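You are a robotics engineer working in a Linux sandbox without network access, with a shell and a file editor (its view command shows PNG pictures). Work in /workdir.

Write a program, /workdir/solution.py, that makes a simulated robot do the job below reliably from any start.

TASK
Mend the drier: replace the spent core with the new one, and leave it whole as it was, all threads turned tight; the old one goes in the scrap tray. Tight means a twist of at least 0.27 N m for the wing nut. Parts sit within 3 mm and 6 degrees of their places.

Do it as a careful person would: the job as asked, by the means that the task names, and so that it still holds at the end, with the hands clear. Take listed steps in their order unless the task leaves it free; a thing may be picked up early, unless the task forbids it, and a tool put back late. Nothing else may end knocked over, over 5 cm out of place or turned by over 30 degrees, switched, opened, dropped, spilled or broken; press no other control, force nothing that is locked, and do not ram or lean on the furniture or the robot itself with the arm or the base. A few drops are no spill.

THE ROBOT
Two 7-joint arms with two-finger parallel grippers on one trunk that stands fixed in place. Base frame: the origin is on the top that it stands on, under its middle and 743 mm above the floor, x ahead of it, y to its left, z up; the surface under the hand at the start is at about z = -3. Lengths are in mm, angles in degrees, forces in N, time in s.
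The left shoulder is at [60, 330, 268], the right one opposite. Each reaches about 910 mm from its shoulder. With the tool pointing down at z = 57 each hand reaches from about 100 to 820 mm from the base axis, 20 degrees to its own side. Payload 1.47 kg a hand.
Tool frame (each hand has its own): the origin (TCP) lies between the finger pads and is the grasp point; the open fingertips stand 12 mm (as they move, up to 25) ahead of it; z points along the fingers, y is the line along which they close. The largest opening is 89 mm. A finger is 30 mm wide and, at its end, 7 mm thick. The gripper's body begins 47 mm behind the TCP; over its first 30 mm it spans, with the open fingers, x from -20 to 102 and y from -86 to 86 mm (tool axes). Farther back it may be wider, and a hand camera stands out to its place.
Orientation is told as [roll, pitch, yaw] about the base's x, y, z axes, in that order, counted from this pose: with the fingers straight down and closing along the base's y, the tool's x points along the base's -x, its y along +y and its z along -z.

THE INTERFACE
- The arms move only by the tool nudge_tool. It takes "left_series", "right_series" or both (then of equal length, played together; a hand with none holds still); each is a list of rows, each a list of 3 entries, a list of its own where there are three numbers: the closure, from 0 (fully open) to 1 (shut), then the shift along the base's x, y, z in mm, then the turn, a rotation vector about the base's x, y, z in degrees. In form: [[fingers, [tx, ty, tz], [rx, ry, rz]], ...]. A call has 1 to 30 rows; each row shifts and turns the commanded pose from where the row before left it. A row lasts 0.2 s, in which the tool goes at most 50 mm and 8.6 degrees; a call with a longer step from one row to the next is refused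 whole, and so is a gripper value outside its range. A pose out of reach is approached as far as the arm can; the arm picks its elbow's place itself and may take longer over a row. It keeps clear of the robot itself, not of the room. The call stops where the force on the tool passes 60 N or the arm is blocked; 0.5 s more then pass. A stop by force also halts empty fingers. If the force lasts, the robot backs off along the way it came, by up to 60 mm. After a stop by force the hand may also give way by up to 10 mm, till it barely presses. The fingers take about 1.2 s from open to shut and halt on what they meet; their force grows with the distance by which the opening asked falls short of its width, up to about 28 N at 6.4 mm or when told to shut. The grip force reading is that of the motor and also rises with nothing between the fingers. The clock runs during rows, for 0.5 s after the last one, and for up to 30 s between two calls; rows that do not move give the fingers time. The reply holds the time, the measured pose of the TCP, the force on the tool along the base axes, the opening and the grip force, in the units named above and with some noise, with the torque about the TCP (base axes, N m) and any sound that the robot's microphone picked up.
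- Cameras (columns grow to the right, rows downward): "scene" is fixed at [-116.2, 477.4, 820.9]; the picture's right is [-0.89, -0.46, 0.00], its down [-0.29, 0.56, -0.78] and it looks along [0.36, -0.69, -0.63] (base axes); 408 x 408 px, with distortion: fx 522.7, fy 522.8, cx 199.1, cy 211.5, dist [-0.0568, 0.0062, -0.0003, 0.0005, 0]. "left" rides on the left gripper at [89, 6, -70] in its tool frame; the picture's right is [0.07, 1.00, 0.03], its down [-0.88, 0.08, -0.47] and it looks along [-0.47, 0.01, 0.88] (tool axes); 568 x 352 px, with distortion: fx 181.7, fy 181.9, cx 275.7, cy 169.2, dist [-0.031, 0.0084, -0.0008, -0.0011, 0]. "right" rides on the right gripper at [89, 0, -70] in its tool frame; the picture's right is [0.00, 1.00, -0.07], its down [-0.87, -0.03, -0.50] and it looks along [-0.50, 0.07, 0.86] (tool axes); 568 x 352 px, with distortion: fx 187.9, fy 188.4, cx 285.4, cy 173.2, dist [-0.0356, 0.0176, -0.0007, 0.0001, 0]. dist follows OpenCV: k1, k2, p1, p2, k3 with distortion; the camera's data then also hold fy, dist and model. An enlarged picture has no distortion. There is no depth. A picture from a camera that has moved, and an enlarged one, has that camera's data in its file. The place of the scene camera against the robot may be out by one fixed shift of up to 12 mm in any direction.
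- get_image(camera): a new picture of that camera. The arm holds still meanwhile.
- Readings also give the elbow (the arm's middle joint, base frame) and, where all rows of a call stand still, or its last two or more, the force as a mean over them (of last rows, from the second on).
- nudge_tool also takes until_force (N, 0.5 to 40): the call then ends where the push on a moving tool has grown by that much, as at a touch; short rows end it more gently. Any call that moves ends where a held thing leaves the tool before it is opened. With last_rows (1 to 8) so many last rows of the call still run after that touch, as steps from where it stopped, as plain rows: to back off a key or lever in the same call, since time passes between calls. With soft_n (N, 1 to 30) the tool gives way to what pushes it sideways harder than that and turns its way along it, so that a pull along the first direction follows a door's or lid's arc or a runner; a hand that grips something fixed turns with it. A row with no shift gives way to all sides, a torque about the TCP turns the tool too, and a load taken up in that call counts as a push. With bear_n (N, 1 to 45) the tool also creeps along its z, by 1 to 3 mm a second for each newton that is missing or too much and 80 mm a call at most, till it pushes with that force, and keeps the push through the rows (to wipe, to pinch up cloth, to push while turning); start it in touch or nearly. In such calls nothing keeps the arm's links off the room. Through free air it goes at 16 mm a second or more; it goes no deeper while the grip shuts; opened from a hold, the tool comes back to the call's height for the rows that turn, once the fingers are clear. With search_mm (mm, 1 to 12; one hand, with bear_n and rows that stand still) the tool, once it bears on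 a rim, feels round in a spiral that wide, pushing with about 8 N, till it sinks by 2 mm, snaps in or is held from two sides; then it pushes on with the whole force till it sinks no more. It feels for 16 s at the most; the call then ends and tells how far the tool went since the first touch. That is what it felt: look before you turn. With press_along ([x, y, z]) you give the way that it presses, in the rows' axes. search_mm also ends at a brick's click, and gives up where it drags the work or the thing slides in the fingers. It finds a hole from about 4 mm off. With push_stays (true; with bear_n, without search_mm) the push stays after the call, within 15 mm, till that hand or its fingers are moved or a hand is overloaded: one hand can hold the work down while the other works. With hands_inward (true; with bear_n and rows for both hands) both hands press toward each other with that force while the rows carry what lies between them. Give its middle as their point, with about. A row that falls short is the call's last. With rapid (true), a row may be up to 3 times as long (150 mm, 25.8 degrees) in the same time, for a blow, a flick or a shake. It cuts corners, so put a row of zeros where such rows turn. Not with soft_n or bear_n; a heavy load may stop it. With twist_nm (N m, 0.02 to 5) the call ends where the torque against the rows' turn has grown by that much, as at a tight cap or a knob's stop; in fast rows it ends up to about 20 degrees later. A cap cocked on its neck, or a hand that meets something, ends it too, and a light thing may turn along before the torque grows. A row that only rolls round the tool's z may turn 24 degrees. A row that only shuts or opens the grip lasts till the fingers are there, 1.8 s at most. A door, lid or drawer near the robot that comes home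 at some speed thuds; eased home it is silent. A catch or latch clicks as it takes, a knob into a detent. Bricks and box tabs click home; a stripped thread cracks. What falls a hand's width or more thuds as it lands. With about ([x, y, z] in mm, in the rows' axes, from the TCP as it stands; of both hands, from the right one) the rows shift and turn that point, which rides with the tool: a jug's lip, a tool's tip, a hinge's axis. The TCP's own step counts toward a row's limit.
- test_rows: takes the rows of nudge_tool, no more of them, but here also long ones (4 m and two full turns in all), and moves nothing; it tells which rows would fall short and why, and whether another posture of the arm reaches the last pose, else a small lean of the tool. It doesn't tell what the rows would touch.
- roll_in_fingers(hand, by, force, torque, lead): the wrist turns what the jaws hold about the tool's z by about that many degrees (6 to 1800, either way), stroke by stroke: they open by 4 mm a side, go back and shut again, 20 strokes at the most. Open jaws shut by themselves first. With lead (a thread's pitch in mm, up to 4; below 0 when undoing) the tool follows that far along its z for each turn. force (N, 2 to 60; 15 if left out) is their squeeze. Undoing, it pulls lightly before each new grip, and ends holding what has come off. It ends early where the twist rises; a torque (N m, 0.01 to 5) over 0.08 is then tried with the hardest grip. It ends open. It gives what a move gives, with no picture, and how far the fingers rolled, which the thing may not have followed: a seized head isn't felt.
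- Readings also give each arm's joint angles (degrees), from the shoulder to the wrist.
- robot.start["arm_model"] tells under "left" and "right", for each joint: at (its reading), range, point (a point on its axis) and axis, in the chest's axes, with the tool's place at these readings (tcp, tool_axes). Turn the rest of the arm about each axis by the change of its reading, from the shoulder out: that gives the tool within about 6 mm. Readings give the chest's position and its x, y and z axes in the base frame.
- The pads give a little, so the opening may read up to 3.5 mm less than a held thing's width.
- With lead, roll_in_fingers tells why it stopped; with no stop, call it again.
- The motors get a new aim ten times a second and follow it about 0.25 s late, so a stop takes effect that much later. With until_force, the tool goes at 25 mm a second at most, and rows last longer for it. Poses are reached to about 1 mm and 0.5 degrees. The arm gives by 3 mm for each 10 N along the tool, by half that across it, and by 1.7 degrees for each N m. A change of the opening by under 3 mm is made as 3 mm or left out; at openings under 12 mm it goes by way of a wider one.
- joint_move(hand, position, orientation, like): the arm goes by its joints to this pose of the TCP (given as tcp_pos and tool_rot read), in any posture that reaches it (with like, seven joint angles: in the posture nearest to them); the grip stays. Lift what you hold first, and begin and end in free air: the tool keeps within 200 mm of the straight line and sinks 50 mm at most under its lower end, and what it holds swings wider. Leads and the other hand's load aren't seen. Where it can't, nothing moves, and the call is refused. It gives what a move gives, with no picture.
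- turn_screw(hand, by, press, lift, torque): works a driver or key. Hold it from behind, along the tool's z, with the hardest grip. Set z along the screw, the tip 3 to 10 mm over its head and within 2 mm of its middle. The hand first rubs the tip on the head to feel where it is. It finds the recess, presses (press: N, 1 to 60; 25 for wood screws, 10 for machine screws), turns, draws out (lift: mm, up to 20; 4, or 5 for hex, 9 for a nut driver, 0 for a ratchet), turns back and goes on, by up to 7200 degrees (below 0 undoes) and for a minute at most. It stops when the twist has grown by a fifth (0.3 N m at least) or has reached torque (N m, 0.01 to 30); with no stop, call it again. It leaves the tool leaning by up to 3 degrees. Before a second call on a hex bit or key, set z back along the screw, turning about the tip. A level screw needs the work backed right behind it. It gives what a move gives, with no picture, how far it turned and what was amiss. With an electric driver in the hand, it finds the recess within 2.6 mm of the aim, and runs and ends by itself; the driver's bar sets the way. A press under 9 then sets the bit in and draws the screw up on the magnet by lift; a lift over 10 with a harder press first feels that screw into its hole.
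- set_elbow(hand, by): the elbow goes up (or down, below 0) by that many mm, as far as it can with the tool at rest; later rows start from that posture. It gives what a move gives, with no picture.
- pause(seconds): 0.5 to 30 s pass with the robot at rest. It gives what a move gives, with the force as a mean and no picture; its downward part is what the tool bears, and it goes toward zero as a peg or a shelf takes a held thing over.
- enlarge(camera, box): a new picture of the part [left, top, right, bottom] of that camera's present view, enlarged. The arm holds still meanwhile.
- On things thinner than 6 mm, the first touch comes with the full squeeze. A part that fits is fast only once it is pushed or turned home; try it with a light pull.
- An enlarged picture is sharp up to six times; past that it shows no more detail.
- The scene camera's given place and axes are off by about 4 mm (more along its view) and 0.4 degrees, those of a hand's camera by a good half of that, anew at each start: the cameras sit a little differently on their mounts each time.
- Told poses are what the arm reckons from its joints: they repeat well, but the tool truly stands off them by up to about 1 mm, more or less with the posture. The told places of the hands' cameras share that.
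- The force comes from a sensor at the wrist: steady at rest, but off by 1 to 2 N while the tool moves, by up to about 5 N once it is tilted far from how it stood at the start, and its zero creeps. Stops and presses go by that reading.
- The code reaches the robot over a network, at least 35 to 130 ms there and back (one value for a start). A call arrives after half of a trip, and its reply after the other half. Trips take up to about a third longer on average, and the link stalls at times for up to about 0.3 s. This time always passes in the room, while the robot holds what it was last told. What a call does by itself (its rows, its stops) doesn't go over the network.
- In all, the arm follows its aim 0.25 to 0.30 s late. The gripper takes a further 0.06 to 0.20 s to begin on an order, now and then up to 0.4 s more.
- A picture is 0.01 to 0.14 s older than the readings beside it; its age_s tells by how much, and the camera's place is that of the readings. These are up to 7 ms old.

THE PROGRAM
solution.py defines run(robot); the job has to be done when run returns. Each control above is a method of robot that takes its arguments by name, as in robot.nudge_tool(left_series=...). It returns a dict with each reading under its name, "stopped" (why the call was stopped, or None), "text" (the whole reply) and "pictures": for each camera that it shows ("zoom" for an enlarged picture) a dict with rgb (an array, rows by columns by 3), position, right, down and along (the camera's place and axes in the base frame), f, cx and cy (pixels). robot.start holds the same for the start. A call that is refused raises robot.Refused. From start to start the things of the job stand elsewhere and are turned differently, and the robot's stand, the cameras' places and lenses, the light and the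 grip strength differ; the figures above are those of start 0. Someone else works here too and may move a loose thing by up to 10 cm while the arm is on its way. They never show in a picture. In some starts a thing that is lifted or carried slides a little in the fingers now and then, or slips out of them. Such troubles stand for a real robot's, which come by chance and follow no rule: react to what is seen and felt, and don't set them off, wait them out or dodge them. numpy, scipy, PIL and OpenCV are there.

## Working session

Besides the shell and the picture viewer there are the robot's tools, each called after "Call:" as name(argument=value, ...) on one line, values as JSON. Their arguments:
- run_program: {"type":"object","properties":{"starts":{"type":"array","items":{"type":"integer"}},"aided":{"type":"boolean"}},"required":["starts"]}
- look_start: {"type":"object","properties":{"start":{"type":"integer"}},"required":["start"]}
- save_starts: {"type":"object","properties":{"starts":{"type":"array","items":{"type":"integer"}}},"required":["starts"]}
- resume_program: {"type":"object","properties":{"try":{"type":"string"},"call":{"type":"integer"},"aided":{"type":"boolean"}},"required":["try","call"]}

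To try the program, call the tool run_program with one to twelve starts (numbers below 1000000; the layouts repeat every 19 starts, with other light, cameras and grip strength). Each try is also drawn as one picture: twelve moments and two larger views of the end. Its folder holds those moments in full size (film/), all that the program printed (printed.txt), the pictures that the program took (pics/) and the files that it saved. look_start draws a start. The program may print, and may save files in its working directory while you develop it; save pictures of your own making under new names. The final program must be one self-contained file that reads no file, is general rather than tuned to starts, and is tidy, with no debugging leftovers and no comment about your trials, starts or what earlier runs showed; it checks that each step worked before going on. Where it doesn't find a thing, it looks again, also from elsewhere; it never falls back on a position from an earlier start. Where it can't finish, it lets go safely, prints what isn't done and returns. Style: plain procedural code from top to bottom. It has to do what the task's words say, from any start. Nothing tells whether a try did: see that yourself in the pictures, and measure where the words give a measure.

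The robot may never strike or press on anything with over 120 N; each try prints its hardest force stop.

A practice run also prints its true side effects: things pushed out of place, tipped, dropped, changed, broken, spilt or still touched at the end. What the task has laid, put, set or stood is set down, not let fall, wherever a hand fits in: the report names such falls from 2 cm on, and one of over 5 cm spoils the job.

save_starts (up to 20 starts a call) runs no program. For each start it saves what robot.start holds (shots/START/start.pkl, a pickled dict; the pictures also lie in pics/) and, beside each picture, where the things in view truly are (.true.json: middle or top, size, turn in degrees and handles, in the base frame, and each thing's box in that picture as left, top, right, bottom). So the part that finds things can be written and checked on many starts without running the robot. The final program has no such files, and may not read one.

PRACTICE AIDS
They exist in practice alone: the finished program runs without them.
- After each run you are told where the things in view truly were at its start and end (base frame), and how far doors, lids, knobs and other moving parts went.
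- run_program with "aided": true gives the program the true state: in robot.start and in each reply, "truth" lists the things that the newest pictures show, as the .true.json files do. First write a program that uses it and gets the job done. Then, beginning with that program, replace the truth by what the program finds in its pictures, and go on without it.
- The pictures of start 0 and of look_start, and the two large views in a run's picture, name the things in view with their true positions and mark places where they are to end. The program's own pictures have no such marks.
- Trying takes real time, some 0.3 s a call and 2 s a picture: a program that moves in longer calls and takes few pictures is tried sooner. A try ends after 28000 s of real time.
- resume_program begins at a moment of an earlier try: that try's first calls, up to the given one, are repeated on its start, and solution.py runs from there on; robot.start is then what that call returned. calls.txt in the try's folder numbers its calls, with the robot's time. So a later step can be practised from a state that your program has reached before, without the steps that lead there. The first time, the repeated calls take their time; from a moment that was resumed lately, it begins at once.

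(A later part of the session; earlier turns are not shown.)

```bash
cd /workdir && cat src/c_motion.py src/d_survey.py
```

```text
# ---------------------------------------------------------------- moving

def note(reading):
    """Take over the left arm's readings; returns why the call was stopped, if it was."""
    turn = Rotation.from_euler("xyz", reading["left_tool_rot"], degrees=True).as_rotvec(degrees=True)
    work.tool = pose(reading["left_tcp_pos"], turn) @ pose(turn=(0, 180, 0))
    work.opening, work.wrist = reading["left_gripper_width"], reading["left_joint angles"][6]
    work.twist, work.reading = reading["left_ft_torque"][2], reading
    if work.held:
        work.held.pose = work.tool @ work.grip
    return reading.get("stopped")


def row(shift=(0, 0, 0), turn=(0, 0, 0)):
    return [work.closure, [float(x) for x in shift], [float(x) for x in turn]]


def play(rows, **options):
    """Play any number of rows; returns why they were stopped, if they were."""
    for first in range(0, len(rows), 30):
        opening, thing = work.opening, work.held
        stopped = note(work.robot.nudge_tool(left_series=rows[first:first + 30], **options))
        if thing and work.opening < opening - 3:
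            note(work.robot.pause(seconds=2))
            if work.opening < 2:
                thing.clues.append(thing.pose)
                thing.pose = None
                let_go()
            raise Mishap(f"the {thing.name} has slipped")
        if stopped:
            return stopped
    return None


def jaw_row(opening):
    work.closure = float(np.clip(1 - opening / WIDEST, 0, 1))
    return row()


def set_jaws(opening):
    if abs(opening - WIDEST * (1 - work.closure)) > 1 or opening > work.opening + 3:
        play([jaw_row(opening)])


def let_go():
    work.held = None
    play([jaw_row(max(work.opening + 12, 26))])


def pointing_down(at, yaw, lean=(0, 0, 0)):
    return pose(at, lean) @ yawed(yaw) @ pose(turn=(0, 180, 0))


def lean_of(tool):
    return unit(np.cross(-UP, tool[:3, 2])) * (180 - tilt_of(tool))


def yaw_of(tool):
    return bearing(-(pose(turn=-lean_of(tool)) @ tool)[:3, 0])


def wrist_at(tool):
    """The last joint's angle at a pose, reckoned from its present one."""
    swing = bearing(tool[:2, 3] - SHOULDER) - bearing(work.tool[:2, 3] - SHOULDER)
    angle = work.wrist + wrapped(yaw_of(tool) - yaw_of(work.tool) - swing)
    return angle if abs(angle) < 190 else wrapped(angle)


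def between(start, end, stride, angle):
    """Poses on the straight way to the end, turning the way round that the wrist allows."""
    shift, lean = end[:3, 3] - start[:3, 3], lean_of(end) - lean_of(start)
    turn = wrist_at(end) - wrist_at(start) + bearing(end[:2, 3] - SHOULDER) - bearing(start[:2, 3] - SHOULDER)
    if abs(wrapped(turn)) < 3:
        turn = wrapped(turn)
    count = int(max(norm(shift) / stride, (abs(turn) + norm(lean)) / angle)) + 1
    return [pointing_down(start[:3, 3] + share * shift, yaw_of(start) + share * turn, lean_of(start) + share * lean)
            for share in np.arange(1, count + 1) / count]


def steps_through(corners, stride, angle):
    steps = [work.tool]
    for corner in corners:
        if not np.allclose(corner, steps[-1], atol=1e-6):
            steps += between(steps[-1], corner, stride, angle)
    return steps


def rows_through(corners, stride=40, angle=8):
    steps = steps_through(corners, stride, angle)
    return [row((step - last)[:3, 3], turn_of(step @ inv(last))) for last, step in zip(steps, steps[1:])] or [row()]


def past_edge(points):
    """How far the points lie beyond the table's far edge, where other furniture begins."""
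    return points[..., :2] @ work.edge[:2] - work.edge[2]


def in_reach(corners):
    """Whether the arm can follow the corners with the hand over its own table."""
    hand = np.vstack(hand_solids(WIDEST))
    if max(past_edge(apply(step, hand)).max() for step in steps_through(corners, 40, 15)[1:] + corners) > -12:
        return False
    try:
        return "every row is in reach" in work.robot.test_rows(left_series=rows_through(corners, 150, 40))["text"]
    except work.robot.Refused:
        return False


def spin_rows(angle, rise=0.0, pace=23):
    """Rows that roll the tool round its own axis, anticlockwise as seen from above."""
    count = int(abs(angle) / pace) + 1
    return [row(UP * rise / count, UP * angle / count)] * count


def feel_to(target, force):
    """Go slowly to the target; returns why the hand stopped on the way, if it did."""
    return play(rows_through([target], 5, 2), until_force=force)


def settle_on(target):
    """Take out what is left between the tool and a target close by."""
    for _ in range(3):
        if norm(target[:2, 3] - work.tool[:2, 3]) < 0.5 and norm(turn_of(target @ inv(work.tool))) < 0.4:
            return
        play(rows_through([target], 10, 4))


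# ---------------------------------------------------------------- keeping clear

def cells_of(points):
    return tuple(np.clip((points[:, :2] + [300, 900]) / 2, 0, [649, 899]).round().astype(int).T)


def room_round(*left_out):
    """The known things as a tree of points, and as maps of their heights with a narrow and a wide margin."""
    cloud = np.vstack([apply(sized(thing), thing.shape.cloud) for thing in others(*left_out)])
    heights = np.full((650, 900), work.table, np.float32)
    np.maximum.at(heights, cells_of(cloud), cloud[:, 2])
    narrow, wide = (cv2.dilate(heights, cv2.getStructuringElement(cv2.MORPH_ELLIPSE, (size, size))) for size in (5, 15))
    return SimpleNamespace(tree=KDTree(cloud, balanced_tree=False), narrow=narrow, wide=wide)


def depth(heights, points):
    """How far the points reach under the map of heights."""
    return (heights[cells_of(points)] - points[:, 2]).max()


def hand_cloud(opening):
    opening = 2 * round(min(opening, WIDEST) / 2)
    if opening not in work.hand_clouds:
        work.hand_clouds[opening] = np.vstack([surface(solid, 7) for solid in hand_solids(opening)])
    return work.hand_clouds[opening]


def outward(tool):
    return unit(np.r_[tool[:2, 3] - SHOULDER, 0])


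def arm_cloud(tool, opening):
    """Points on the hand, and on the end of the forearm, which joins the wrist from the elbow's side."""
    axis, to_elbow = tool[:3, 2], unit(0.6 * UP - outward(tool))
    joint = tool[:3, 3] - WRIST_BACK * axis + WRIST_ASIDE * unit(to_elbow - (to_elbow @ axis) * axis)
    balls = [joint + length * to_elbow + 58 * work.ball for length in (0, 50, 100)]
    return np.vstack([apply(tool, hand_cloud(opening))] + balls)


def hand_level(tool, opening):
    """The highest table over which the hand has room; only its fingertips may touch."""
    cloud = hand_cloud(opening)
    return (apply(tool, cloud)[:, 2] + np.where(cloud[:, 2] > -25, 2.5, -8)).min()


def ceiling(tool):
    """About how high the arm can lift the tool where it is."""
    wrist = apply(tool, -WRIST_BACK * UP)
    spare = 620 ** 2 - (norm(wrist[:2] - SHOULDER) - WRIST_ASIDE) ** 2
    return tool[2, 3] + 268 + np.sign(spare) * np.sqrt(abs(spare)) - wrist[2]


def way_in(room, tool, opening):
    """Poses back along the tool's axis, up to the first one from which the way up is free."""
    poses = [tool]
    while len(poses) < 16 and depth(room.narrow, apply(poses[-1], hand_cloud(opening))) > 3:
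        poses.append(poses[-1] @ pose(-8 * UP))
    return poses


def crowding(room, tool, opening):
    """What it costs to bring the hand to a pose; endless where there is no room."""
    if tool[:3, 2] @ outward(tool) > 0.6 or hand_level(tool, opening) < work.table or tool[2, 3] > ceiling(tool):
        return np.inf
    cost = 0.0
    for step in way_in(room, tool, opening):
        points = arm_cloud(raised(step, 3), opening)
        gaps = room.tree.query(points, distance_upper_bound=30)[0]
        if gaps.min() < 4 or past_edge(points).max() > -18:
            return np.inf
        cost += 4 * sum(np.sqrt((gaps < margin).sum()) for margin in (8, 16, 30))
    return cost


def wrist_cost(tool):
    wrist = wrist_at(tool)
    return np.inf if abs(wrist) > 171 else abs(wrist - work.wrist) / 12 + max(0, abs(wrist) - 140) / 2


def arch(room, start, end):
    """The corners of a taut way over the room: low with a part in the hand, and high without."""
    steps = [start] + between(start, end, 10, 6)
    load = apply(sized(work.held, work.grip), work.held.shape.cloud) if work.held else np.zeros((1, 3))
    needs = [step[2, 3] + 18 + depth(room.wide, np.vstack([arm_cloud(step, work.opening), apply(step, load)]))
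             for step in steps]
    levels = np.maximum(maximum_filter1d(needs, 3), [step[2, 3] for step in steps])
    if not work.held:
        wish = max(*needs, end[2, 3], work.table + 190 * (norm((end - start)[:2, 3]) > 120))
        levels = np.maximum(levels, np.linspace(min(wish, ceiling(start)), min(wish, ceiling(end)), len(steps)))
    bends = [0]
    while bends[-1] < len(steps) - 1:
        ahead = np.arange(len(steps) - 1, bends[-1], -1)
        bends.append(ahead[((levels[ahead] - levels[bends[-1]] - 2) / (ahead - bends[-1])).argmax()])
    return [raised(steps[bend], levels[bend] - steps[bend][2, 3]) for bend in bends]


def route(target):
    """The corners of the way to a target: out, across and in. A part may go round a rod rather than over it."""
    room = room_round(work.held)
    start, end = (way_in(room, tool, work.opening)[-1] for tool in (work.tool, target))
    ways = [arch(room, start, end)]
    for side in (-1, 1) if work.held else ():
        steps = between(start, end, 10, 6)
        gate = steps[len(steps) // 2]
        gate[:3, 3] = *apply(seat(), np.array([0, 100 * side, 0]))[:2], min(start[2, 3], end[2, 3])
        ways.append(arch(room, start, gate) + arch(room, gate, end))
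    paths = [np.array(way)[:, :3, 3] for way in ways]
    costs = [path[:, 2].max() + 0.3 * norm(np.diff(path[:, :2], axis=0), axis=1).sum() for path in paths]
    return [start, *ways[np.argmin(costs)], end, target]


def follow(corners):
    stopped = play(rows_through(corners, 22 if work.held else 42))
    if stopped:
        raise Mishap("the hand was " + stopped)


def travel(target):
    """Go to the target over whatever is in the way, with a look before a long way down."""
    corners = route(target)
    if corners[-3][2, 3] - 40 > target[2, 3] and target[2, 3] < work.table + 180:
        follow(corners[:-2])
        watch_for_moved_things()
        corners = corners[-2:]
    follow(corners)
    if norm(target[:3, 3] - work.tool[:3, 3]) > 12:
        raise Mishap("the hand has fallen short of its target")


def best_in_reach(options, corners_of):
    """Of (cost, ...) options, the cheapest one whose corners the arm can follow."""
    for option in sorted(options, key=lambda option: option[0])[:150]:
        if option[0] < np.inf and in_reach(corners_of(option)):
            return option
    return None


def straighten_arm():
    """In free air, take out the sideways lean that the elbow gathers over many moves."""
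    joints = work.reading["left_joint angles"]
    if abs(joints[2]) > 20 and abs(work.wrist) < 142:
        upright = [-float(bearing(outward(work.tool))), joints[1], 0, joints[3], 0, joints[5], joints[6]]
        with suppress(work.robot.Refused):
            note(work.robot.joint_move(hand="left", position=work.reading["left_tcp_pos"],
                                       orientation=work.reading["left_tool_rot"], like=upright))


def withdraw():
    """Take the hand high up over the table and set it upright."""
    tools = [pointing_down(at, yaw) for at in STATIONS for yaw in range(0, 360, 30)]
    best = best_in_reach([(norm(tool[:3, 3] - work.tool[:3, 3]) + wrist_cost(tool), tool) for tool in tools],
                         lambda option: route(option[1]))
    travel(best[1] if best else raised(work.tool, 150))


def ease_arm():
    """Leave a leaning or stretched posture, from which few ways lead on."""
    if norm(lean_of(work.tool)) > 10 or ceiling(work.tool) < work.table + 300:
        withdraw()


def park_right_arm():
    """Take the right arm up and out to its side."""
    rise = max(0.0, 470 - work.robot.start["right_tcp_pos"][2])
    note(work.robot.nudge_tool(right_series=[[0, [0, 0, rise / 8], [0, 0, 0]]] * 8))
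    for place in [440, -715, 440], [400, -660, 470], [420, -560, 470]:
        with suppress(work.robot.Refused):
            if not note(work.robot.joint_move(hand="right", position=place, orientation=[0, 0, -45],
                                              like=[120, -10, -165, 85, -3, 85, -90])):
                return
    raise Trouble("the right arm cannot make room")


# ---------------------------------------------------------------- looking

def wide_view():
    return make_view(work.robot.get_image(camera="left")["pictures"]["left"], work.opening)


def close_view(point, radius):
    """An enlarged picture of a ball round the point."""
    spot = apply(inv(work.tool @ work.told_mount), point)
    size = work.lens.size
    half = size * np.clip(radius * work.lens.focal[0] * norm(spot) / spot[2] ** 2 / size[1], 1 / 11, 1 / 2)
    centre = np.clip(project(work.lens, spot), half, size - half)
    corners = [int(x) for x in np.r_[centre - half, centre + half]]
    return make_view(work.robot.enlarge(camera="left", box=corners)["pictures"]["zoom"], work.opening, work.gain)


def view_of(thing, slack=15):
    return close_view(middle(thing), max(0.85 * thing.shape.radius * thing.size[0], 28) + slack)


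def look_round(at, take=lambda: [wide_view()]):
    """Views from one place in four directions."""
    side = 1 if work.wrist > 0 else -1
    first = pointing_down(at, 135 * side - wrist_at(pointing_down(at, 0)))
    if not in_reach(route(first) + [first @ yawed(270 * side)]):
        return []
    travel(first)
    set_jaws(WIDEST)
    views = take()
    for _ in range(3):
        play(spin_rows(-90 * side))
        views += take()
    straighten_arm()
    return views


def share_in_sight(tool, thing):
    """How much of a thing the other things leave in sight from that pose of the tool."""
    probes = apply(sized(thing), thing.shape.cloud[::len(thing.shape.cloud) // 30])
    return in_sight(SimpleNamespace(tool=tool, lens=work.lens), probes, others(thing)).mean()


def views_from_above(thing, slack=15, least=0.0):
    """Two close views of a thing from sides that lie well apart, with the hand at least that high."""
    room, centre, views, options = room_round(), middle(thing), [], []
    least = max(least, highest(thing) + 65, work.table + 115)
    lean = np.interp(norm(centre[:2] - SHOULDER), (110, 240, 600, 750), (-30, 0, 0, 30))
    for yaw, height, back in product(range(0, 360, 30), (0, 65, 155), (-70, 0, 80)):
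        tool = pointing_down(centre, yaw, lean * np.cross(outward(pose(centre)), UP))
        tool = tool @ pose((back, 0, centre[2] - least - height))
        sight = share_in_sight(tool, thing)
        if sight > 0.3:
            options.append((crowding(room, tool, WIDEST) + height / 4 + abs(back) / 2 - 150 * sight, tool, yaw))
    for _ in range(2):
        best = best_in_reach([(cost + wrist_cost(tool), tool, yaw) for cost, tool, yaw in options],
                             lambda option: route(option[1]))
        if best:
            travel(best[1])
            set_jaws(WIDEST)
            views.append(view_of(thing, slack))
            ease_arm()
            straighten_arm()
            options = [option for option in options if abs(wrapped(option[2] - best[2])) > 75]
    return views


def watch_for_moved_things():
    """See that nobody has moved one of the tall things on the table round the hand."""
    near = [thing for thing in (work.tray, work.fresh, work.shell)
            if not thing.in_doubt and thing.pose[2, 3] < work.table + 8 and norm((thing.pose - work.tool)[:2, 3]) < 300]
    views = [wide_view()] if near else []
    for thing in near:
        before, starts = thing.pose, spun(thing, thing.pose)
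        (there, _), (anywhere, at) = search(thing, views, starts, 8)[0], search(thing, views, starts, 110)[0]
        if (anywhere > 1.6 * there and identify(thing, views, [at], 4)
                and norm((thing.pose - before)[:2, 3]) > 12 and share_in_sight(work.tool, thing) > 0.5):
            raise Mishap(f"the {thing.name} has been moved")
        thing.pose = before


# ---------------------------------------------------------------- finding the things

def set_up(robot):
    work.robot, work.held, work.closure, work.things, work.hand_clouds = robot, None, 0.0, [], {}
    note(robot.start)
    picture = robot.start["pictures"]["left"]
    work.lens, work.told_mount = lens_of(picture), inv(work.tool) @ camera_pose(picture)
    work.mount, work.gain, work.table, work.edge = work.told_mount, 1, -5.0, np.array([1, 0, 560])
    work.finger, work.ball = finger_shape(), unit(surface(box([-1, 1], [-1, 1], [-1, 1]), 0.3))
    work.base = make_thing("drier's base", base_shape(), GREEN)
    work.tray = make_thing("scrap tray", tray_shape(), RED)
    work.leaflet = make_thing("leaflet", leaflet_shape(), period=360)
    work.shell = make_thing("shell", shell_shape(), GREEN, [(90, roll) for roll in (-20, -10, 0, 10, 20)])
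    work.plate = make_thing("spring plate", plate_shape(), STEEL, [(30, 0), (119, 0), (180, 0)], 1)
    core, nut = core_shape(), nut_shape()
    work.spent = make_thing("spent core", core, BROWN, [(90, 0)], 1)
    work.fresh = make_thing("new core", core, CREAM, [(90, 0)], 1)
    work.nuts = [make_thing("wing nut", nut, BRASS, [(113, 0), (90, -18), (90, 18), (180, 0)]) for _ in range(2)]
    work.trunk = make_thing("robot", trunk_shape())
    work.trunk.pose = pose()
    describe_holds()


def seat(height=0.0, side=0):
    """A pose on the drier's axis, or on that of one of its rods."""
    return work.base.pose @ pose(work.base.size * (side * ROD_SPREAD, 0, height))


def find_on_table(thing, views, sizes, stretches, count, floor=0.0):
    """Search the whole table for an upright thing of uncertain size; returns the share of its edges that fit."""
    spots, tries, results = table_grid((-220, 821), (-570, 471), floor), [], [(0, 0, None, thing.size)]
    for size in sizes:
        thing.size = np.ones(3) * size
        tries += [(score, at, thing.size) for score, at in sweep(thing, views, [(0, 0)], spots, count)]
    for _, thing.pose, thing.size in best_first(tries)[:5]:
        share = fit_with_size(thing, views, stretches)
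        results.append((share * likeness(thing, views, thing.pose)[0], share, thing.pose, thing.size))
    _, share, thing.pose, thing.size = best_first(results)[0]
    return share


def measure_drier():
    """From all round the drier, fit its place and size together with the camera's seat on the hand."""
    shell, base = work.shell, work.base
    base.pose, base.size = shell.pose, shell.size
    centre = seat(110)[:3, 3]
    views = look_round(centre + 100 * UP, lambda: [wide_view(), close_view(centre, 85)])
    if not views:
        raise Trouble("the drier is out of reach")
    set_jaws(26)
    views.append(close_view(apply(work.tool, 12 * UP), 26))
    start, size = shell.pose, shell.size

    def place(numbers):
        work.mount = work.told_mount @ pose(numbers[:3], numbers[3:6])
        shell.size = base.size = size + numbers[6] / 100
        shell.pose = start @ pose(numbers[7:10], UP * numbers[10])
        base.pose = shell.pose @ pose((*numbers[11:13], 0), UP * numbers[13])

    pairs = [(view, thing) for view in views for thing in [shell, base] + view.fingers]
    spreads = [3, 3, 3, 0.3, 0.3, 0.3, 5, 10, 10, 10, 5, 0.1, 0.1, 0.05]
    if adjust(pairs, place, spreads, (14, 12, 10, 8, 8, 6, 5, 4, 3, 2.5, 2)) < 0.55:
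        raise Trouble("the drier does not look as it should")
    work.table = seat(-SEAT_HEIGHT)[2, 3]
    for part in [work.plate, work.spent, work.fresh] + work.nuts:
        part.size = shell.size
    work.spent.pose, work.plate.pose = seat(), seat(CORE_LENGTH - PEG_LENGTH)
    for nut, side in zip(work.nuts, (-1, 1)):
        nut.pose, nut.side, nut.snug, nut.tight = seat(FLANGE_TOP, side), side, False, False
        identify(nut, views[1::2], spun(nut, nut.pose), 2, (0, 3, 6, 9))
    return views[:-1:2]


def grey_of(views):
    """The table's colour, which is the commonest tint in the upper half of the views."""
    pixels = np.vstack([view.image[:len(view.image) // 2:3, ::3].reshape(-1, 3) for view in views]) + 1
    for spread in (0.12, 0.06, 0.04):
        tints = pixels / pixels.mean(1, keepdims=True)
        offsets = norm(tints - np.median(tints, axis=0), axis=1)
        pixels = pixels[offsets <= max(spread, np.median(offsets))]
    return pixels.mean(0, dtype=float).astype(np.float32)


def measure_far_edge(views):
    """Find the line ahead of the robot at which the table's grey ends."""
    places, lines = table_grid((400, 900), (-300, 500), step=10), []
    grey = votes_at(places, views, [colour_map(view, GREY) - 0.6 for view in views], others())
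    for angle, offset in product(np.radians(range(-12, 13)), range(500, 860, 5)):
        line = np.array([np.cos(angle), np.sin(angle), offset])
        short = offset - places[:, :2] @ line[:2]
        lines.append((grey @ (np.sign(short) * np.exp(-abs(short) / 80)), line))
    work.edge = best_first(lines)[0][1]


def survey():
    """Look round from one station after another till drier, tray and new core are found."""
    views = []
    for station in STATIONS:
        more = look_round(station)
        if not more:
            continue
        if not views:
            # Enlarged pictures have a colour cast of their own.
            work.grey, work.gain = grey_of(more), grey_of(more[-1:]) / grey_of([close_view(work.tool[:3, 3], np.inf)])
        views += more
        if work.base.pose is None:
            if find_on_table(work.shell, views, (0.9, 0.98), [[1, 1, 1]], 4, 0.94 * SEAT_HEIGHT) < 0.45:
                work.shell.pose = None
                continue
            views += measure_drier()
        for thing, sizes, stretches, count, least in (
                (work.leaflet, (0.94, 0.98, 1.02, 1.06), [[1, 1, 1]], 16, 0.4),
                (work.tray, [(0.92, 0.92, 1), (0.92, 1.04, 1), (1.04, 1.04, 1)], np.eye(3), 3, 0.5),
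                (work.fresh, [work.base.size], [[0, 0, 0]], 250, 0.6)):
            if find_on_table(thing, views, sizes, stretches, count) < least:
                thing.pose = None
        if work.tray.pose is not None and work.fresh.pose is not None:
            return measure_far_edge(views)
    missing = [thing.name for thing in (work.base, work.tray, work.fresh) if thing.pose is None]
    raise Trouble("cannot find the " + " nor the ".join(missing))


def still_there(thing):
    """With one picture, confirm and refine the place of a part whose height is known."""
    before, view = thing.pose, view_of(thing)
    thing.pose = search(thing, [view], [before], 4)[0][1]
    share = fit(thing, [view], (5, 5, 0.05, 0.03, 0.03, 5))
    there = share * likeness(thing, [view], thing.pose)[0] > SURE
    thing.pose = nearest_twin(thing, thing.pose, before) if there else before
    return there


def confirm(thing):
    """Look at a thing closely where it should be; returns whether it stands or lies there."""
    thing.pose = raised(thing.pose, max(0, work.table - lowest(thing)))
    views, expected = views_from_above(thing), spun(thing, thing.pose)
    fallen = rest_poses(thing, thing.rests, middle(thing), lowest(thing))
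    thing.in_doubt = not (identify(thing, views, expected, 10, (-4, 0, 4)) > 2 * SURE
                          or identify(thing, views, expected + fallen, 24, (-5, 0, 5)))
    thing.shade = np.nan if thing.in_doubt else shade_of(thing, views)
    return not thing.in_doubt


def supports(thing):
    """Spots that a part may have come to rest on: the table and the top faces of the other things."""
    table = table_grid((-40, 850), (-480, 480))
    spots = [table[past_edge(table) < -35]]
    for other in others(thing, work.leaflet, work.trunk):
        cloud = apply(sized(other), other.shape.cloud)
        spots.append(cloud[(outside(cloud - UP, [other]) < -0.3) & (outside(cloud + 3 * UP, [other]) > 1)])
    return np.vstack(spots)


def hunt(thing, station):
    """Search for a lost thing from high above one place; returns whether it was found."""
    views = look_round(station, lambda: [close_view(np.r_[station[:2], work.table], 190)])
    if not views:
        return False
    swept = sweep(thing, views, thing.rests, supports(thing), 25)
    traces = [spun(thing, raised(at, work.table - lowest(thing, at))) for at in thing.clues]
    guesses = best_first(swept + [search(thing, views, starts, 15, range(0, 190, 10))[0] for starts in traces])
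    doubtful = []
    for _, thing.pose in guesses[:1] + swept[:1] + guesses[1:]:
        new = all(norm(middle(thing) - middle(thing, at)) > 25 for at, _ in doubtful)
        views = views_from_above(thing, 25, HIGH) if len(doubtful) < 4 and new and plausible(thing) else []
        if views:
            doubtful.append((thing.pose, views))
            starts = rest_poses(thing, thing.rests, middle(thing), lowest(thing))
            if identify(thing, views, starts, 8 + thing.shape.radius / 3, (-8, 0, 8)) and confirm(thing):
                return True
    for thing.pose, views in doubtful:
        starts = any_poses(thing, middle(thing))
        if identify(thing, views, starts, 8 + thing.shape.radius / 2.5, (-16, -8, 0, 8, 16, 24)) and confirm(thing):
            return True
    return False


def to_be_seen(thing):
    """Whether a thing's place is in doubt, and it is not hidden under the shell or the spring plate."""
    covered = thing.pose is not None and any(
        lid.pose is not None and norm((middle(lid) - middle(thing))[:2]) < 20 and highest(lid) > highest(thing)
        for lid in (work.shell, work.plate))
    return thing.in_doubt and not covered


def find(things):
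    """Look for those things that are lost, first round the places where they were last, then all over the table."""
    for station, thing in product([None] + STATIONS, things):
        if to_be_seen(thing):
            before, thing.pose = thing.pose, None
            if before is not None:
                thing.clues = [before]
            near = np.clip(np.mean([clue[:2, 3] for clue in thing.clues], axis=0), (170, -160), (450, 160))
            if not hunt(thing, station or (*near, HIGH)):
                thing.pose = before
    for thing in filter(to_be_seen, things):
        raise Trouble("cannot find the " + thing.name)


def take_stock():
    """Look at each thing whose place is in doubt, the tall shell first; then search for those that are not there."""
    ease_arm()
    for things in [work.shell], [work.tray, work.fresh, work.spent, work.plate] + work.nuts:
        for thing in things:
            if thing.pose is not None and to_be_seen(thing):
                confirm(thing)
        find(things)
    # The cores have the same shape; the darker one is the spent one.
    if work.spent.shade > 1.15 * work.fresh.shade:
        work.spent.pose, work.fresh.pose = work.fresh.pose, work.spent.pose
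        raise Mishap("one core was taken for the other")


def doubt_all():
    for thing in work.things:
        thing.in_doubt = True
```

```bash
cd /workdir && cat src/e_handling.py
```

```text
# ---------------------------------------------------------------- taking a part up

def describe_holds():
    """How each part is gripped.

    Standing, it is taken from above: by that width, at those yaws, with the fingertips at that height.
    Lying, it is pinched by its girth, at the height of its waist.
    """
    round_about = range(0, 360, 10)
    work.shell.hold = SimpleNamespace(width=23.6, yaws=(90, 270), tips=FLANGE_TOP + 3.5, girth=71, waist=70)
    work.plate.hold = SimpleNamespace(width=28, yaws=round_about, tips=16.5, girth=51.4, waist=11)
    work.spent.hold = work.fresh.hold = SimpleNamespace(width=53.2, yaws=round_about, tips=57, girth=53.2, waist=50)
    for nut in work.nuts:
        nut.hold = SimpleNamespace(width=5.4, yaws=(0, 180), tips=15.6, girth=42, waist=18)


def tip_reach(opening):
    return 11.3 + finger_advance(opening)


def grasp_on(thing, yaw, lean=0):
    """The tool's pose in the frame of a part that it holds from above."""
    size = thing.size[0]
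    tips = pointing_down(UP * (thing.hold.tips * size + 16 * abs(np.sin(np.radians(lean)))), yaw)
    return tips @ pose(turn=(0, lean, 0)) @ pose(-UP * tip_reach(thing.hold.width * size))


def pinch_on(thing, yaw, lean, aside, cant):
    """The tool's pose and the width for jaws that pinch a part however it lies, that far aside of its waist."""
    tool = pointing_down(apply(sized(thing), UP * thing.hold.waist), yaw)
    tool = tool @ pose(turn=(cant, 0, 0)) @ pose(turn=(0, lean, 0)) @ pose((aside, 0, 0))
    x, y, z = apply(inv(tool) @ sized(thing), thing.shape.cloud).T
    across, well_inside = y[(abs(x) < 17) & (z < 14)], y[(abs(x) < 11) & (abs(z) < 12)]
    if not len(well_inside) or not 3 < np.ptp(across) < min(np.ptp(well_inside) + 3, WIDEST - 8):
        return None, 0
    width = np.ptp(across)
    tool = tool @ pose((0, across.min() + width / 2, 14 - tip_reach(width)))
    tips = min(apply(tool @ finger, work.finger.corners)[:, 2].min() for finger in finger_poses(width))
    return raised(tool, max(0, max(lowest(thing), work.table) + 0.8 - tips)), width


def righted(thing, grip, width):
    """The most upright attitude in which a part that is held so can be let go on the table, or just over it."""
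    hinge = unit(np.cross(UP, grip[2, :3]))
    standing = [(tilt, 0) for tilt in range(0, 21, 4)] + [(0, 6)]
    for tilt, gap in standing + sorted((tilt, 12) for tilt, _ in thing.rests[1:]):
        attitude = pose(turn=tilt * hinge)
        if hand_level(attitude @ inv(grip), width) + gap > lowest(thing, attitude):
            return attitude
    return thing.pose


def pinches(thing, leans=range(-40, 61, 5), asides=(0, -10, 10), cants=(0,)):
    """Ways to pinch a part, first those that let it be set down most upright."""
    ways, lying = [], 20 < tilt_of(thing.pose) < 160
    along = bearing(thing.pose[:3, 2 if lying else 1])
    turns = range(0, 360, 180 if lying and thing.shape.radius > 45 else 30)
    for turn, lean, aside, cant in product(turns, leans, asides, cants):
        tool, width = pinch_on(thing, along + turn, lean, aside, cant)
        if width:
            left_tilt = tilt_of(righted(thing, inv(tool) @ thing.pose, width))
            askew = turn % 180 > 0 and (lying or thing.period > 1)
            cost = abs(lean) + 4 * left_tilt + 600 * askew + 30 * abs(aside) + 5 * abs(cant)
            ways.append((cost, tool, width, min(width + (10 if aside or cant else 18), WIDEST)))
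    return sorted(ways, key=lambda way: way[0])


def grasps(thing):
    """Lists of ways to take a part, each way as (cost, the tool's pose, width, opening).

    It is taken from above if it stands, else by its waist, and in a tight spot by whatever the fingers can get at.
    """
    if tilt_of(thing.pose) < 35:
        width = thing.hold.width * thing.size[0]
        yield [(4 * abs(lean), thing.pose @ grasp_on(thing, yaw, lean), width, width + 18)
               for lean, yaw in product((0, -12, 12, -24, 24), thing.hold.yaws)]
    yield pinches(thing)
    yield pinches(thing, range(-40, 61, 10), np.linspace(-1, 1, 13) * thing.shape.radius, (0, -15, 15, -25, 25))


def holding(width):
    return max(2.0, width - 4.5) < work.opening < width + 3


def take_hold(thing):
    work.held, work.grip = thing, inv(work.tool) @ thing.pose
    work.grip[1, 3] -= middle(thing, work.grip)[1]
    thing.clues, thing.in_doubt, thing.set_down = [thing.pose], True, False


def best_grasp(thing, ways, goal):
    """The best of the ways that is in reach, with the hand's path to it; if possible it suits the goal too."""
    room, whole_room, options = room_round(thing), room_round(), []
    for cost, tool, width, opening in ways:
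        if sum(option[0] < cost for option in options) >= 30:
            break
        cost += wrist_cost(tool) + crowding(room, tool, opening)
        if cost < np.inf and outside(apply(tool, hand_cloud(opening)), [thing]).min() > 1:
            if goal is not None:
                there = goal @ inv(thing.pose) @ tool
                cost += min(wrist_cost(there) + crowding(room, there, opening), 250)
            entry = way_in(whole_room, tool, opening)[-1]
            hover = raised(entry, highest(thing) + 25 - apply(entry, hand_cloud(opening))[:, 2].min())
            options.append((cost, [hover, raised(hover, -15), entry, tool], width, opening))
    return best_in_reach(options, lambda option: route(option[1][0]) + option[1])


def pick(thing, goal=None):
    """Take a part where it was last seen."""
    before, best = thing.pose, next(filter(None, (best_grasp(thing, ways, goal) for ways in grasps(thing))), None)
    if not best:
        # A part at the table's far edge can only be had with the hand partly past it.
        work.edge[2] += 30 * (past_edge(middle(thing)) > -115)
        raise Mishap("the hand cannot get at the " + thing.name)
    _, way, width, opening = best
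    travel(way[0])
    watch_for_moved_things()
    set_jaws(opening)
    # A part may show badly from here: once it has been confirmed in the same place again, it is taken all the same.
    if not still_there(thing) and norm(middle(thing) - thing.unseen_at) > 5:
        thing.unseen_at = middle(thing)
        raise Mishap(f"the {thing.name} is not where it was")
    way = [thing.pose @ inv(before) @ corner for corner in way]
    settle_on(way[1])
    if (feel_to(way[2], 7) or feel_to(way[3], 7)) and norm((way[3] - work.tool)[:3, 3]) > 4:
        raise Mishap(f"something is in the way of the {thing.name}")
    play([jaw_row(0)])
    if not max(2, 0.3 * width) < work.opening < width + 5:
        let_go()
        raise Mishap(f"the fingers have missed the {thing.name}")
    take_hold(thing)


def held_from_above(thing):
    return holding(thing.hold.width * thing.size[0]) and tilt_of(work.grip) > (152 if thing.period == 1 else 174)


# ---------------------------------------------------------------- setting a part down

def look_in_hand():
    """Measure how the part sits in the fingers, also if it has slid or swung; returns whether it is seen there."""
    thing, view = work.held, view_of(work.held, 8)
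    pads = view.tool @ pose(UP * (tip_reach(work.opening) - 8))
    slides = box(range(-10, 11, 2), [0], range(-2, 32)) @ view.tool[:3, :3].T
    hangs, tries, results = held_from_above(thing), [], []
    for swing in range(-30, 31, 3):
        start = pads @ pose(turn=(0, swing, 0)) @ inv(pads) @ view.tool @ work.grip
        scores = likeness(thing, [view], start, slides) * (1 - norm(slides, axis=1) / 150)
        tries.append((scores.max() + (swing == 0), pose(slides[scores.argmax()]) @ start, swing))
    for _, thing.pose, swing in best_first(tries)[:4]:
        share = fit(thing, [view], (2, 0.3, 3, 0.5, 1 if hangs and not swing else 3, 0.5), axes=view.tool)
        results.append((share - 0.1 * (swing != 0), thing.pose))
        if hangs and results[0][0] > 0.35:
            break
    share, at = best_first(results)[0]
    if share > 0.35:
        work.grip = inv(view.tool) @ at
    thing.pose = work.tool @ work.grip
    return share > 0.35


def lower_onto(thing, goals, stops, exact):
    """Lower the held part onto the best of the (cost, pose) goals, checking it at these heights above."""
    room, options = room_round(thing), []
    for cost, goal in goals:
        tool = goal @ inv(work.grip)
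        tool = raised(tool, np.clip(work.table + 0.1 - hand_level(tool, work.opening + 14), 0, 14))
        options.append((cost + crowding(room, tool, work.opening + 14) + wrist_cost(tool), goal, tool))
    best = best_in_reach(options, lambda option: route(raised(option[2], stops[0]))
                         + [option[2], option[2] @ pose(-80 * UP)])
    if not best:
        raise Mishap("there is no room to set down the " + thing.name)
    goal, force = best[1], 14 if thing is work.shell else 5
    thing.clues.append(goal)
    travel(raised(best[2], stops[0]))
    if not exact:
        watch_for_moved_things()
    for height, lower in zip(stops, stops[1:] + [-8 if exact else -14]):
        if not look_in_hand() and exact:
            raise Mishap(f"the {thing.name} sits badly in the fingers")
        if exact:
            settle_on(raised(goal, height) @ inv(work.grip))
        if feel_to(raised(work.tool, goal[2, 3] + lower - thing.pose[2, 3]), force):
            break
    if exact and thing.pose[2, 3] - goal[2, 3] > 3.5:
        play([row()] * 3, bear_n=force, search_mm=4)
    if thing.pose[2, 3] - goal[2, 3] > (3.5 if exact else 22):
        raise Mishap(f"the {thing.name} does not go into its place")
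    work.grip = inv(work.tool) @ raised(thing.pose, goal[2, 3] - thing.pose[2, 3])
    thing.pose, thing.set_down = goal, True


def turned_ways(thing, goals, cost=0.0):
    """The goals, each with its cost and a further one for turning the part that far."""
    return [(cost + norm(turn_of(goal @ inv(thing.pose))) / 10, goal) for goal in goals]


def set_aside(thing):
    """Set the held part on bare table near by, as upright as the hold allows."""
    room, attitude = room_round(thing), righted(thing, work.grip, work.opening)
    need = norm(apply(attitude, thing.shape.corners - thing.shape.centre)[:, :2] - attitude[:2, 3], axis=1).max()
    bare = (room.narrow <= np.float32(work.table)).astype(np.uint8)
    places = table_grid((130, 500), (-260, 300), step=15)
    space = 2 * cv2.distanceTransform(bare, cv2.DIST_L2, 5)[cells_of(places)] - need
    costs = norm(places[:, :2] - middle(thing)[:2], axis=1) / 4 + np.where(space > 14, np.maximum(0, 55 - space), np.inf)
    costs += np.maximum(0, abs(norm(places[:, :2] - SHOULDER, axis=1) - 410) - 125)
    costs += np.maximum(0, 250 - norm(places[:, :2] - SHOULDER * [1, -1], axis=1))
    goals = []
    for _ in range(16):
        cost, place = costs.min(), places[costs.argmin()]
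        ways = [resting(thing, yawed(yaw) @ attitude, place, work.table) for yaw in range(0, 360, 20)]
        goals += turned_ways(thing, ways, cost)
        costs[norm(places - place, axis=1) < 50] = np.inf
    if tilt_of(attitude) > 35:
        # It will have to be pinched once more, and the hand needs room for that.
        laid = SimpleNamespace(**{**vars(thing), "pose": goals[0][1]})
        for _, tool, _, opening in pinches(laid)[:1]:
            goals = [(cost + min(crowding(room, goal @ inv(laid.pose) @ tool, opening), 400), goal) for cost, goal in goals]
    lower_onto(thing, goals, [22], False)
    let_go()


def move_aside(thing):
    pick(thing)
    set_aside(thing)


def scrap(core):
    pick(core)
    if not held_from_above(core):
        return set_aside(core)
    goals = []
    for spot in box([0, -22, 22], [0, -22, 22], [0]):
        floor = pose(np.r_[apply(work.tray.pose, spot)[:2], work.table + 4])
        goals += turned_ways(core, [floor @ yawed(yaw) for yaw in range(0, 360, 20)], norm(spot))
    lower_onto(core, goals, [45], False)
    let_go()


def home_of(part):
    """Where a part of the drier belongs."""
    if part is work.plate:
        return raised(pose((work.fresh.pose - seat())[:3, 3]) @ seat(), (CORE_LENGTH - PEG_LENGTH) * part.size[0])
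    return seat()


def fit_in(part):
    """Put a part in its place on the drier; plate and shell go back the way round that they were, if they can."""
    home = home_of(part)
    pick(part, None if part is work.fresh else home)
    if not held_from_above(part):
        return set_aside(part)
    turned = [home @ yawed(yaw) for yaw in range(0, 360, 15)]
    if part is work.fresh:
        lower_onto(part, turned_ways(part, turned), [30], True)
    elif part is work.plate:
        lower_onto(part, [(0, home)] + turned_ways(part, turned, 100), [20], True)
    else:
        lower_onto(part, [(0, home), (1000, home @ yawed(180))], [132, 28], True)
    let_go()


# ---------------------------------------------------------------- the wing nuts

def over_nut(nut, yaw):
    return pointing_down(nut.pose[:3, 3] + grasp_on(nut, 0)[:3, 3], yaw)


def plan_strokes(nut):
    """The freest sweep of the hand round a nut, as the yaw at its clockwise end and its angle."""
    room, options = room_round(nut), []
    costs = {yaw: crowding(room, over_nut(nut, yaw), PAST_WINGS) for yaw in range(0, 360, 15)}
    for yaw, stroke in product(costs, (180, 90)):
        wrist = wrist_at(over_nut(nut, yaw))
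        if -155 < wrist < 160 - stroke:
            cost = 15 * np.mean([costs[(yaw + turn) % 360] for turn in range(-15, stroke + 16, 15)])
            options.append((cost + abs(wrist + stroke / 2) - 20 * stroke, yaw, stroke))
    best = best_in_reach(options, lambda option: route(over_nut(nut, option[1] - 12))
                         + [over_nut(nut, option[1] + option[2] + 12)])
    if not best:
        raise Trouble("there is no room to turn a wing nut")
    return best[1:]


def straddle(nut):
    """Bring the open fingers down beside the wings; returns the angle of a stroke and how far into it the hand is."""
    yaw = bearing(nut.pose[:3, 0])
    nut.pose = pose(np.r_[(nut.pose[:2, 3] + seat(0, nut.side)[:2, 3]) / 2, nut.pose[2, 3]], UP * yaw)
    start, stroke = plan_strokes(nut)
    into = (yaw - 2 * nut.snug - start) % stroke
    tool = over_nut(nut, start + into)
    set_jaws(PAST_WINGS)
    travel(raised(tool, 16))
    settle_on(raised(tool, 16))
    if feel_to(tool, 7):
        raise Mishap("something is in the way of a wing nut")
    nut.in_doubt = True
    return stroke, into


def regrip(nut, turn):
    """Open past the wings, turn the hand back and take the wings again, by their faces or by their tips."""
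    if turn:
        play([jaw_row(PAST_WINGS)])
        play(spin_rows(turn))
        error = over_nut(nut, 0)[:3, 3] - work.tool[:3, 3]
        if abs(error).max() > 0.8:
            play([row(error)])
    play([jaw_row(0)])
    if not (holding(nut.hold.width * nut.size[0]) or holding(nut.hold.girth * nut.size[0])):
        let_go()
        raise Mishap("the fingers have missed a wing nut")


def take_nut_off(nut):
    """Turn a nut up its rod till it follows a light pull, and set it aside."""
    lead, top = PITCH * nut.size[0] / 360, seat(ROD_TOP)[2, 3]
    nut.snug = nut.tight = False
    stroke, into = straddle(nut)
    angle, back = stroke - into, 0
    for _ in range(int(((top - nut.pose[2, 3]) / lead + 1440) / stroke)):
        regrip(nut, back)
        rise = np.clip(top - 0.5 - nut.pose[2, 3], 0, angle * lead)
        if play(spin_rows(angle, rise)):
            break
        nut.pose, angle, back = raised(nut.pose, rise) @ yawed(angle), stroke, -stroke
        if nut.pose[2, 3] > top - 1.2:
            take_hold(nut)
            if not feel_to(raised(work.tool, 9), 4.5):
                return set_aside(nut)
            work.held, nut.pose = None, nut.clues[0]
    let_go()
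    raise Mishap("a wing nut does not come off")


def put_nut_on(nut):
    """Set a nut on the tip of its rod and give it most of a turn."""
    pick(nut)
    if not held_from_above(nut):
        return set_aside(nut)
    goals = [seat(ROD_TOP - 1.5, nut.side) @ yawed(yaw) for yaw in range(0, 360, 10)]
    lower_onto(nut, [(-wrist_at(goal @ inv(work.grip)), goal) for goal in goals], [12], True)
    for angle in range(int(work.wrist) + 160, 30, -30):
        shares = np.linspace(0, 1, 13)[1:]
        corners = [raised(nut.pose, -share * angle / 330) @ yawed(-share * angle) @ inv(work.grip) for share in shares]
        if in_reach(corners):
            play(rows_through(corners), twist_nm=0.15)
            break
    let_go()


def turn_tight(last):
    """Turn on in small steps, to that angle of the wrist at most; returns whether the twist stays high enough."""
    twists = [0.0, work.twist]
    while min(twists[-2:]) < TIGHT and twists[-1] < TIGHT + 0.12:
        if work.wrist <= last:
            return False
        play([row(turn=-UP * np.clip(9 * (TIGHT + 0.1 - max(twists[-2:])), 1, 3))])
        twists.append(work.twist)
    return True


def tighten_nut(nut):
    """Run a nut down its rod till it is snug, then turn it tight."""
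    lead, seated = PITCH * nut.size[0] / 360, seat(FLANGE_TOP)[2, 3]
    stroke, into = straddle(nut)
    last = work.wrist - into
    for count in range(int(((nut.pose[2, 3] - seated) / lead + 1440) / stroke)):
        regrip(nut, stroke if count else 0)
        gap, wrist = nut.pose[2, 3] - seated, work.wrist
        sink = np.clip(min(gap, (wrist - last) * lead), 0, None)
        if wrist > last and (gap > 2 or not nut.snug):
            nut.snug = bool(play(spin_rows(last - wrist, -sink, 23 if gap > 1.8 else 6.1), twist_nm=0.12))
        nut.tight = nut.snug and turn_tight(last)
        nut.pose = raised(nut.pose, -sink) @ yawed(work.wrist - wrist)
        if nut.tight:
            return let_go()
    let_go()
    raise Mishap("a wing nut does not get tight")


# ---------------------------------------------------------------- the job

def stands_at(thing, goal, slack=2.8):
    return norm(thing.pose[:3, 3] - goal[:3, 3]) < slack and tilt_of(thing.pose) < 5


def threaded(nut):
    offset = nut.pose[:3, 3] - seat(FLANGE_TOP, nut.side)[:3, 3]
    return norm(offset[:2]) < 2.5 and -3 < offset[2] < 13 and tilt_of(nut.pose) < 10


def stands_aside(part):
    """Whether a part stands upright on the table, off the drier."""
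    return tilt_of(part.pose) < 15 and part.pose[2, 3] < work.table + 10


def in_tray(core):
    return abs(apply(inv(sized(work.tray)), middle(core))[:2]).max() < 55 and middle(core)[2] < work.table + 52


def steps_left():
    """What is still to do as the things lie now, in its order; each step is (words, action, part)."""
    stack = [work.fresh, work.plate, work.shell]
    while stack and stack[0].set_down and stands_at(stack[0], home_of(stack[0])):
        stack.pop(0)
    steps = []
    for nut in work.nuts:
        jammed = nut.tight and not stands_at(nut, seat(FLANGE_TOP, nut.side))
        if threaded(nut) and (stack or jammed):
            steps.append(("take a wing nut off", take_nut_off, nut))
        elif stack and not stands_aside(nut):
            steps.append(("set a wing nut aside", move_aside, nut))
    steps += [(f"set the {part.name} aside", move_aside, part) for part in stack[:0:-1] if not stands_aside(part)]
    if not in_tray(work.spent):
        steps.append(("put the spent core in the scrap tray", scrap, work.spent))
    steps += [(f"put the {part.name} in its place", fit_in, part) for part in stack]
    for nut in work.nuts:
        if stack or not threaded(nut):
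            steps.append(("put a wing nut on", put_nut_on, nut))
        if stack or not nut.tight:
            steps.append(("tighten a wing nut", tighten_nut, nut))
    return steps


def work_through():
    """Do one step after another, and see after each how the things lie."""
    mishaps = 0
    for _ in range(50):
        try:
            if work.held:
                set_aside(work.held)
            take_stock()
            steps = steps_left()
            work.to_do = [words for words, _, _ in steps]
            if not steps:
                return
            _, action, part = steps[0]
            action(part)
        except Mishap as reason:
            print(f"Mishap: {reason}.")
            doubt_all()
            mishaps += 1
            if mishaps > 14:
                break
    raise Trouble("the job does not get on")


def clear_hand():
    """Set down whatever is held, open the hand and take it up."""
    try:
        if work.held:
            feel_to(raised(work.tool, work.table - lowest(work.held) - 10), 14 if work.held is work.shell else 5)
        let_go()
        withdraw()
    except (Mishap, work.robot.Refused) as reason:
        print(f"The hand may not be clear: {reason}.")


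def run(robot):
    set_up(robot)
    work.to_do = ["the whole job"]
    try:
        park_right_arm()
        survey()
        work_through()
        # The second nut draws the shell down further, so the first one is tried again, and all is looked at once more.
        work.nuts[0].tight = False
        doubt_all()
        work_through()
        print("The drier is mended.")
    except (Trouble, Mishap, robot.Refused) as reason:
        print(f"Stopped: {reason}. Not done: {'; '.join(work.to_do)}.")
    clear_hand()
```

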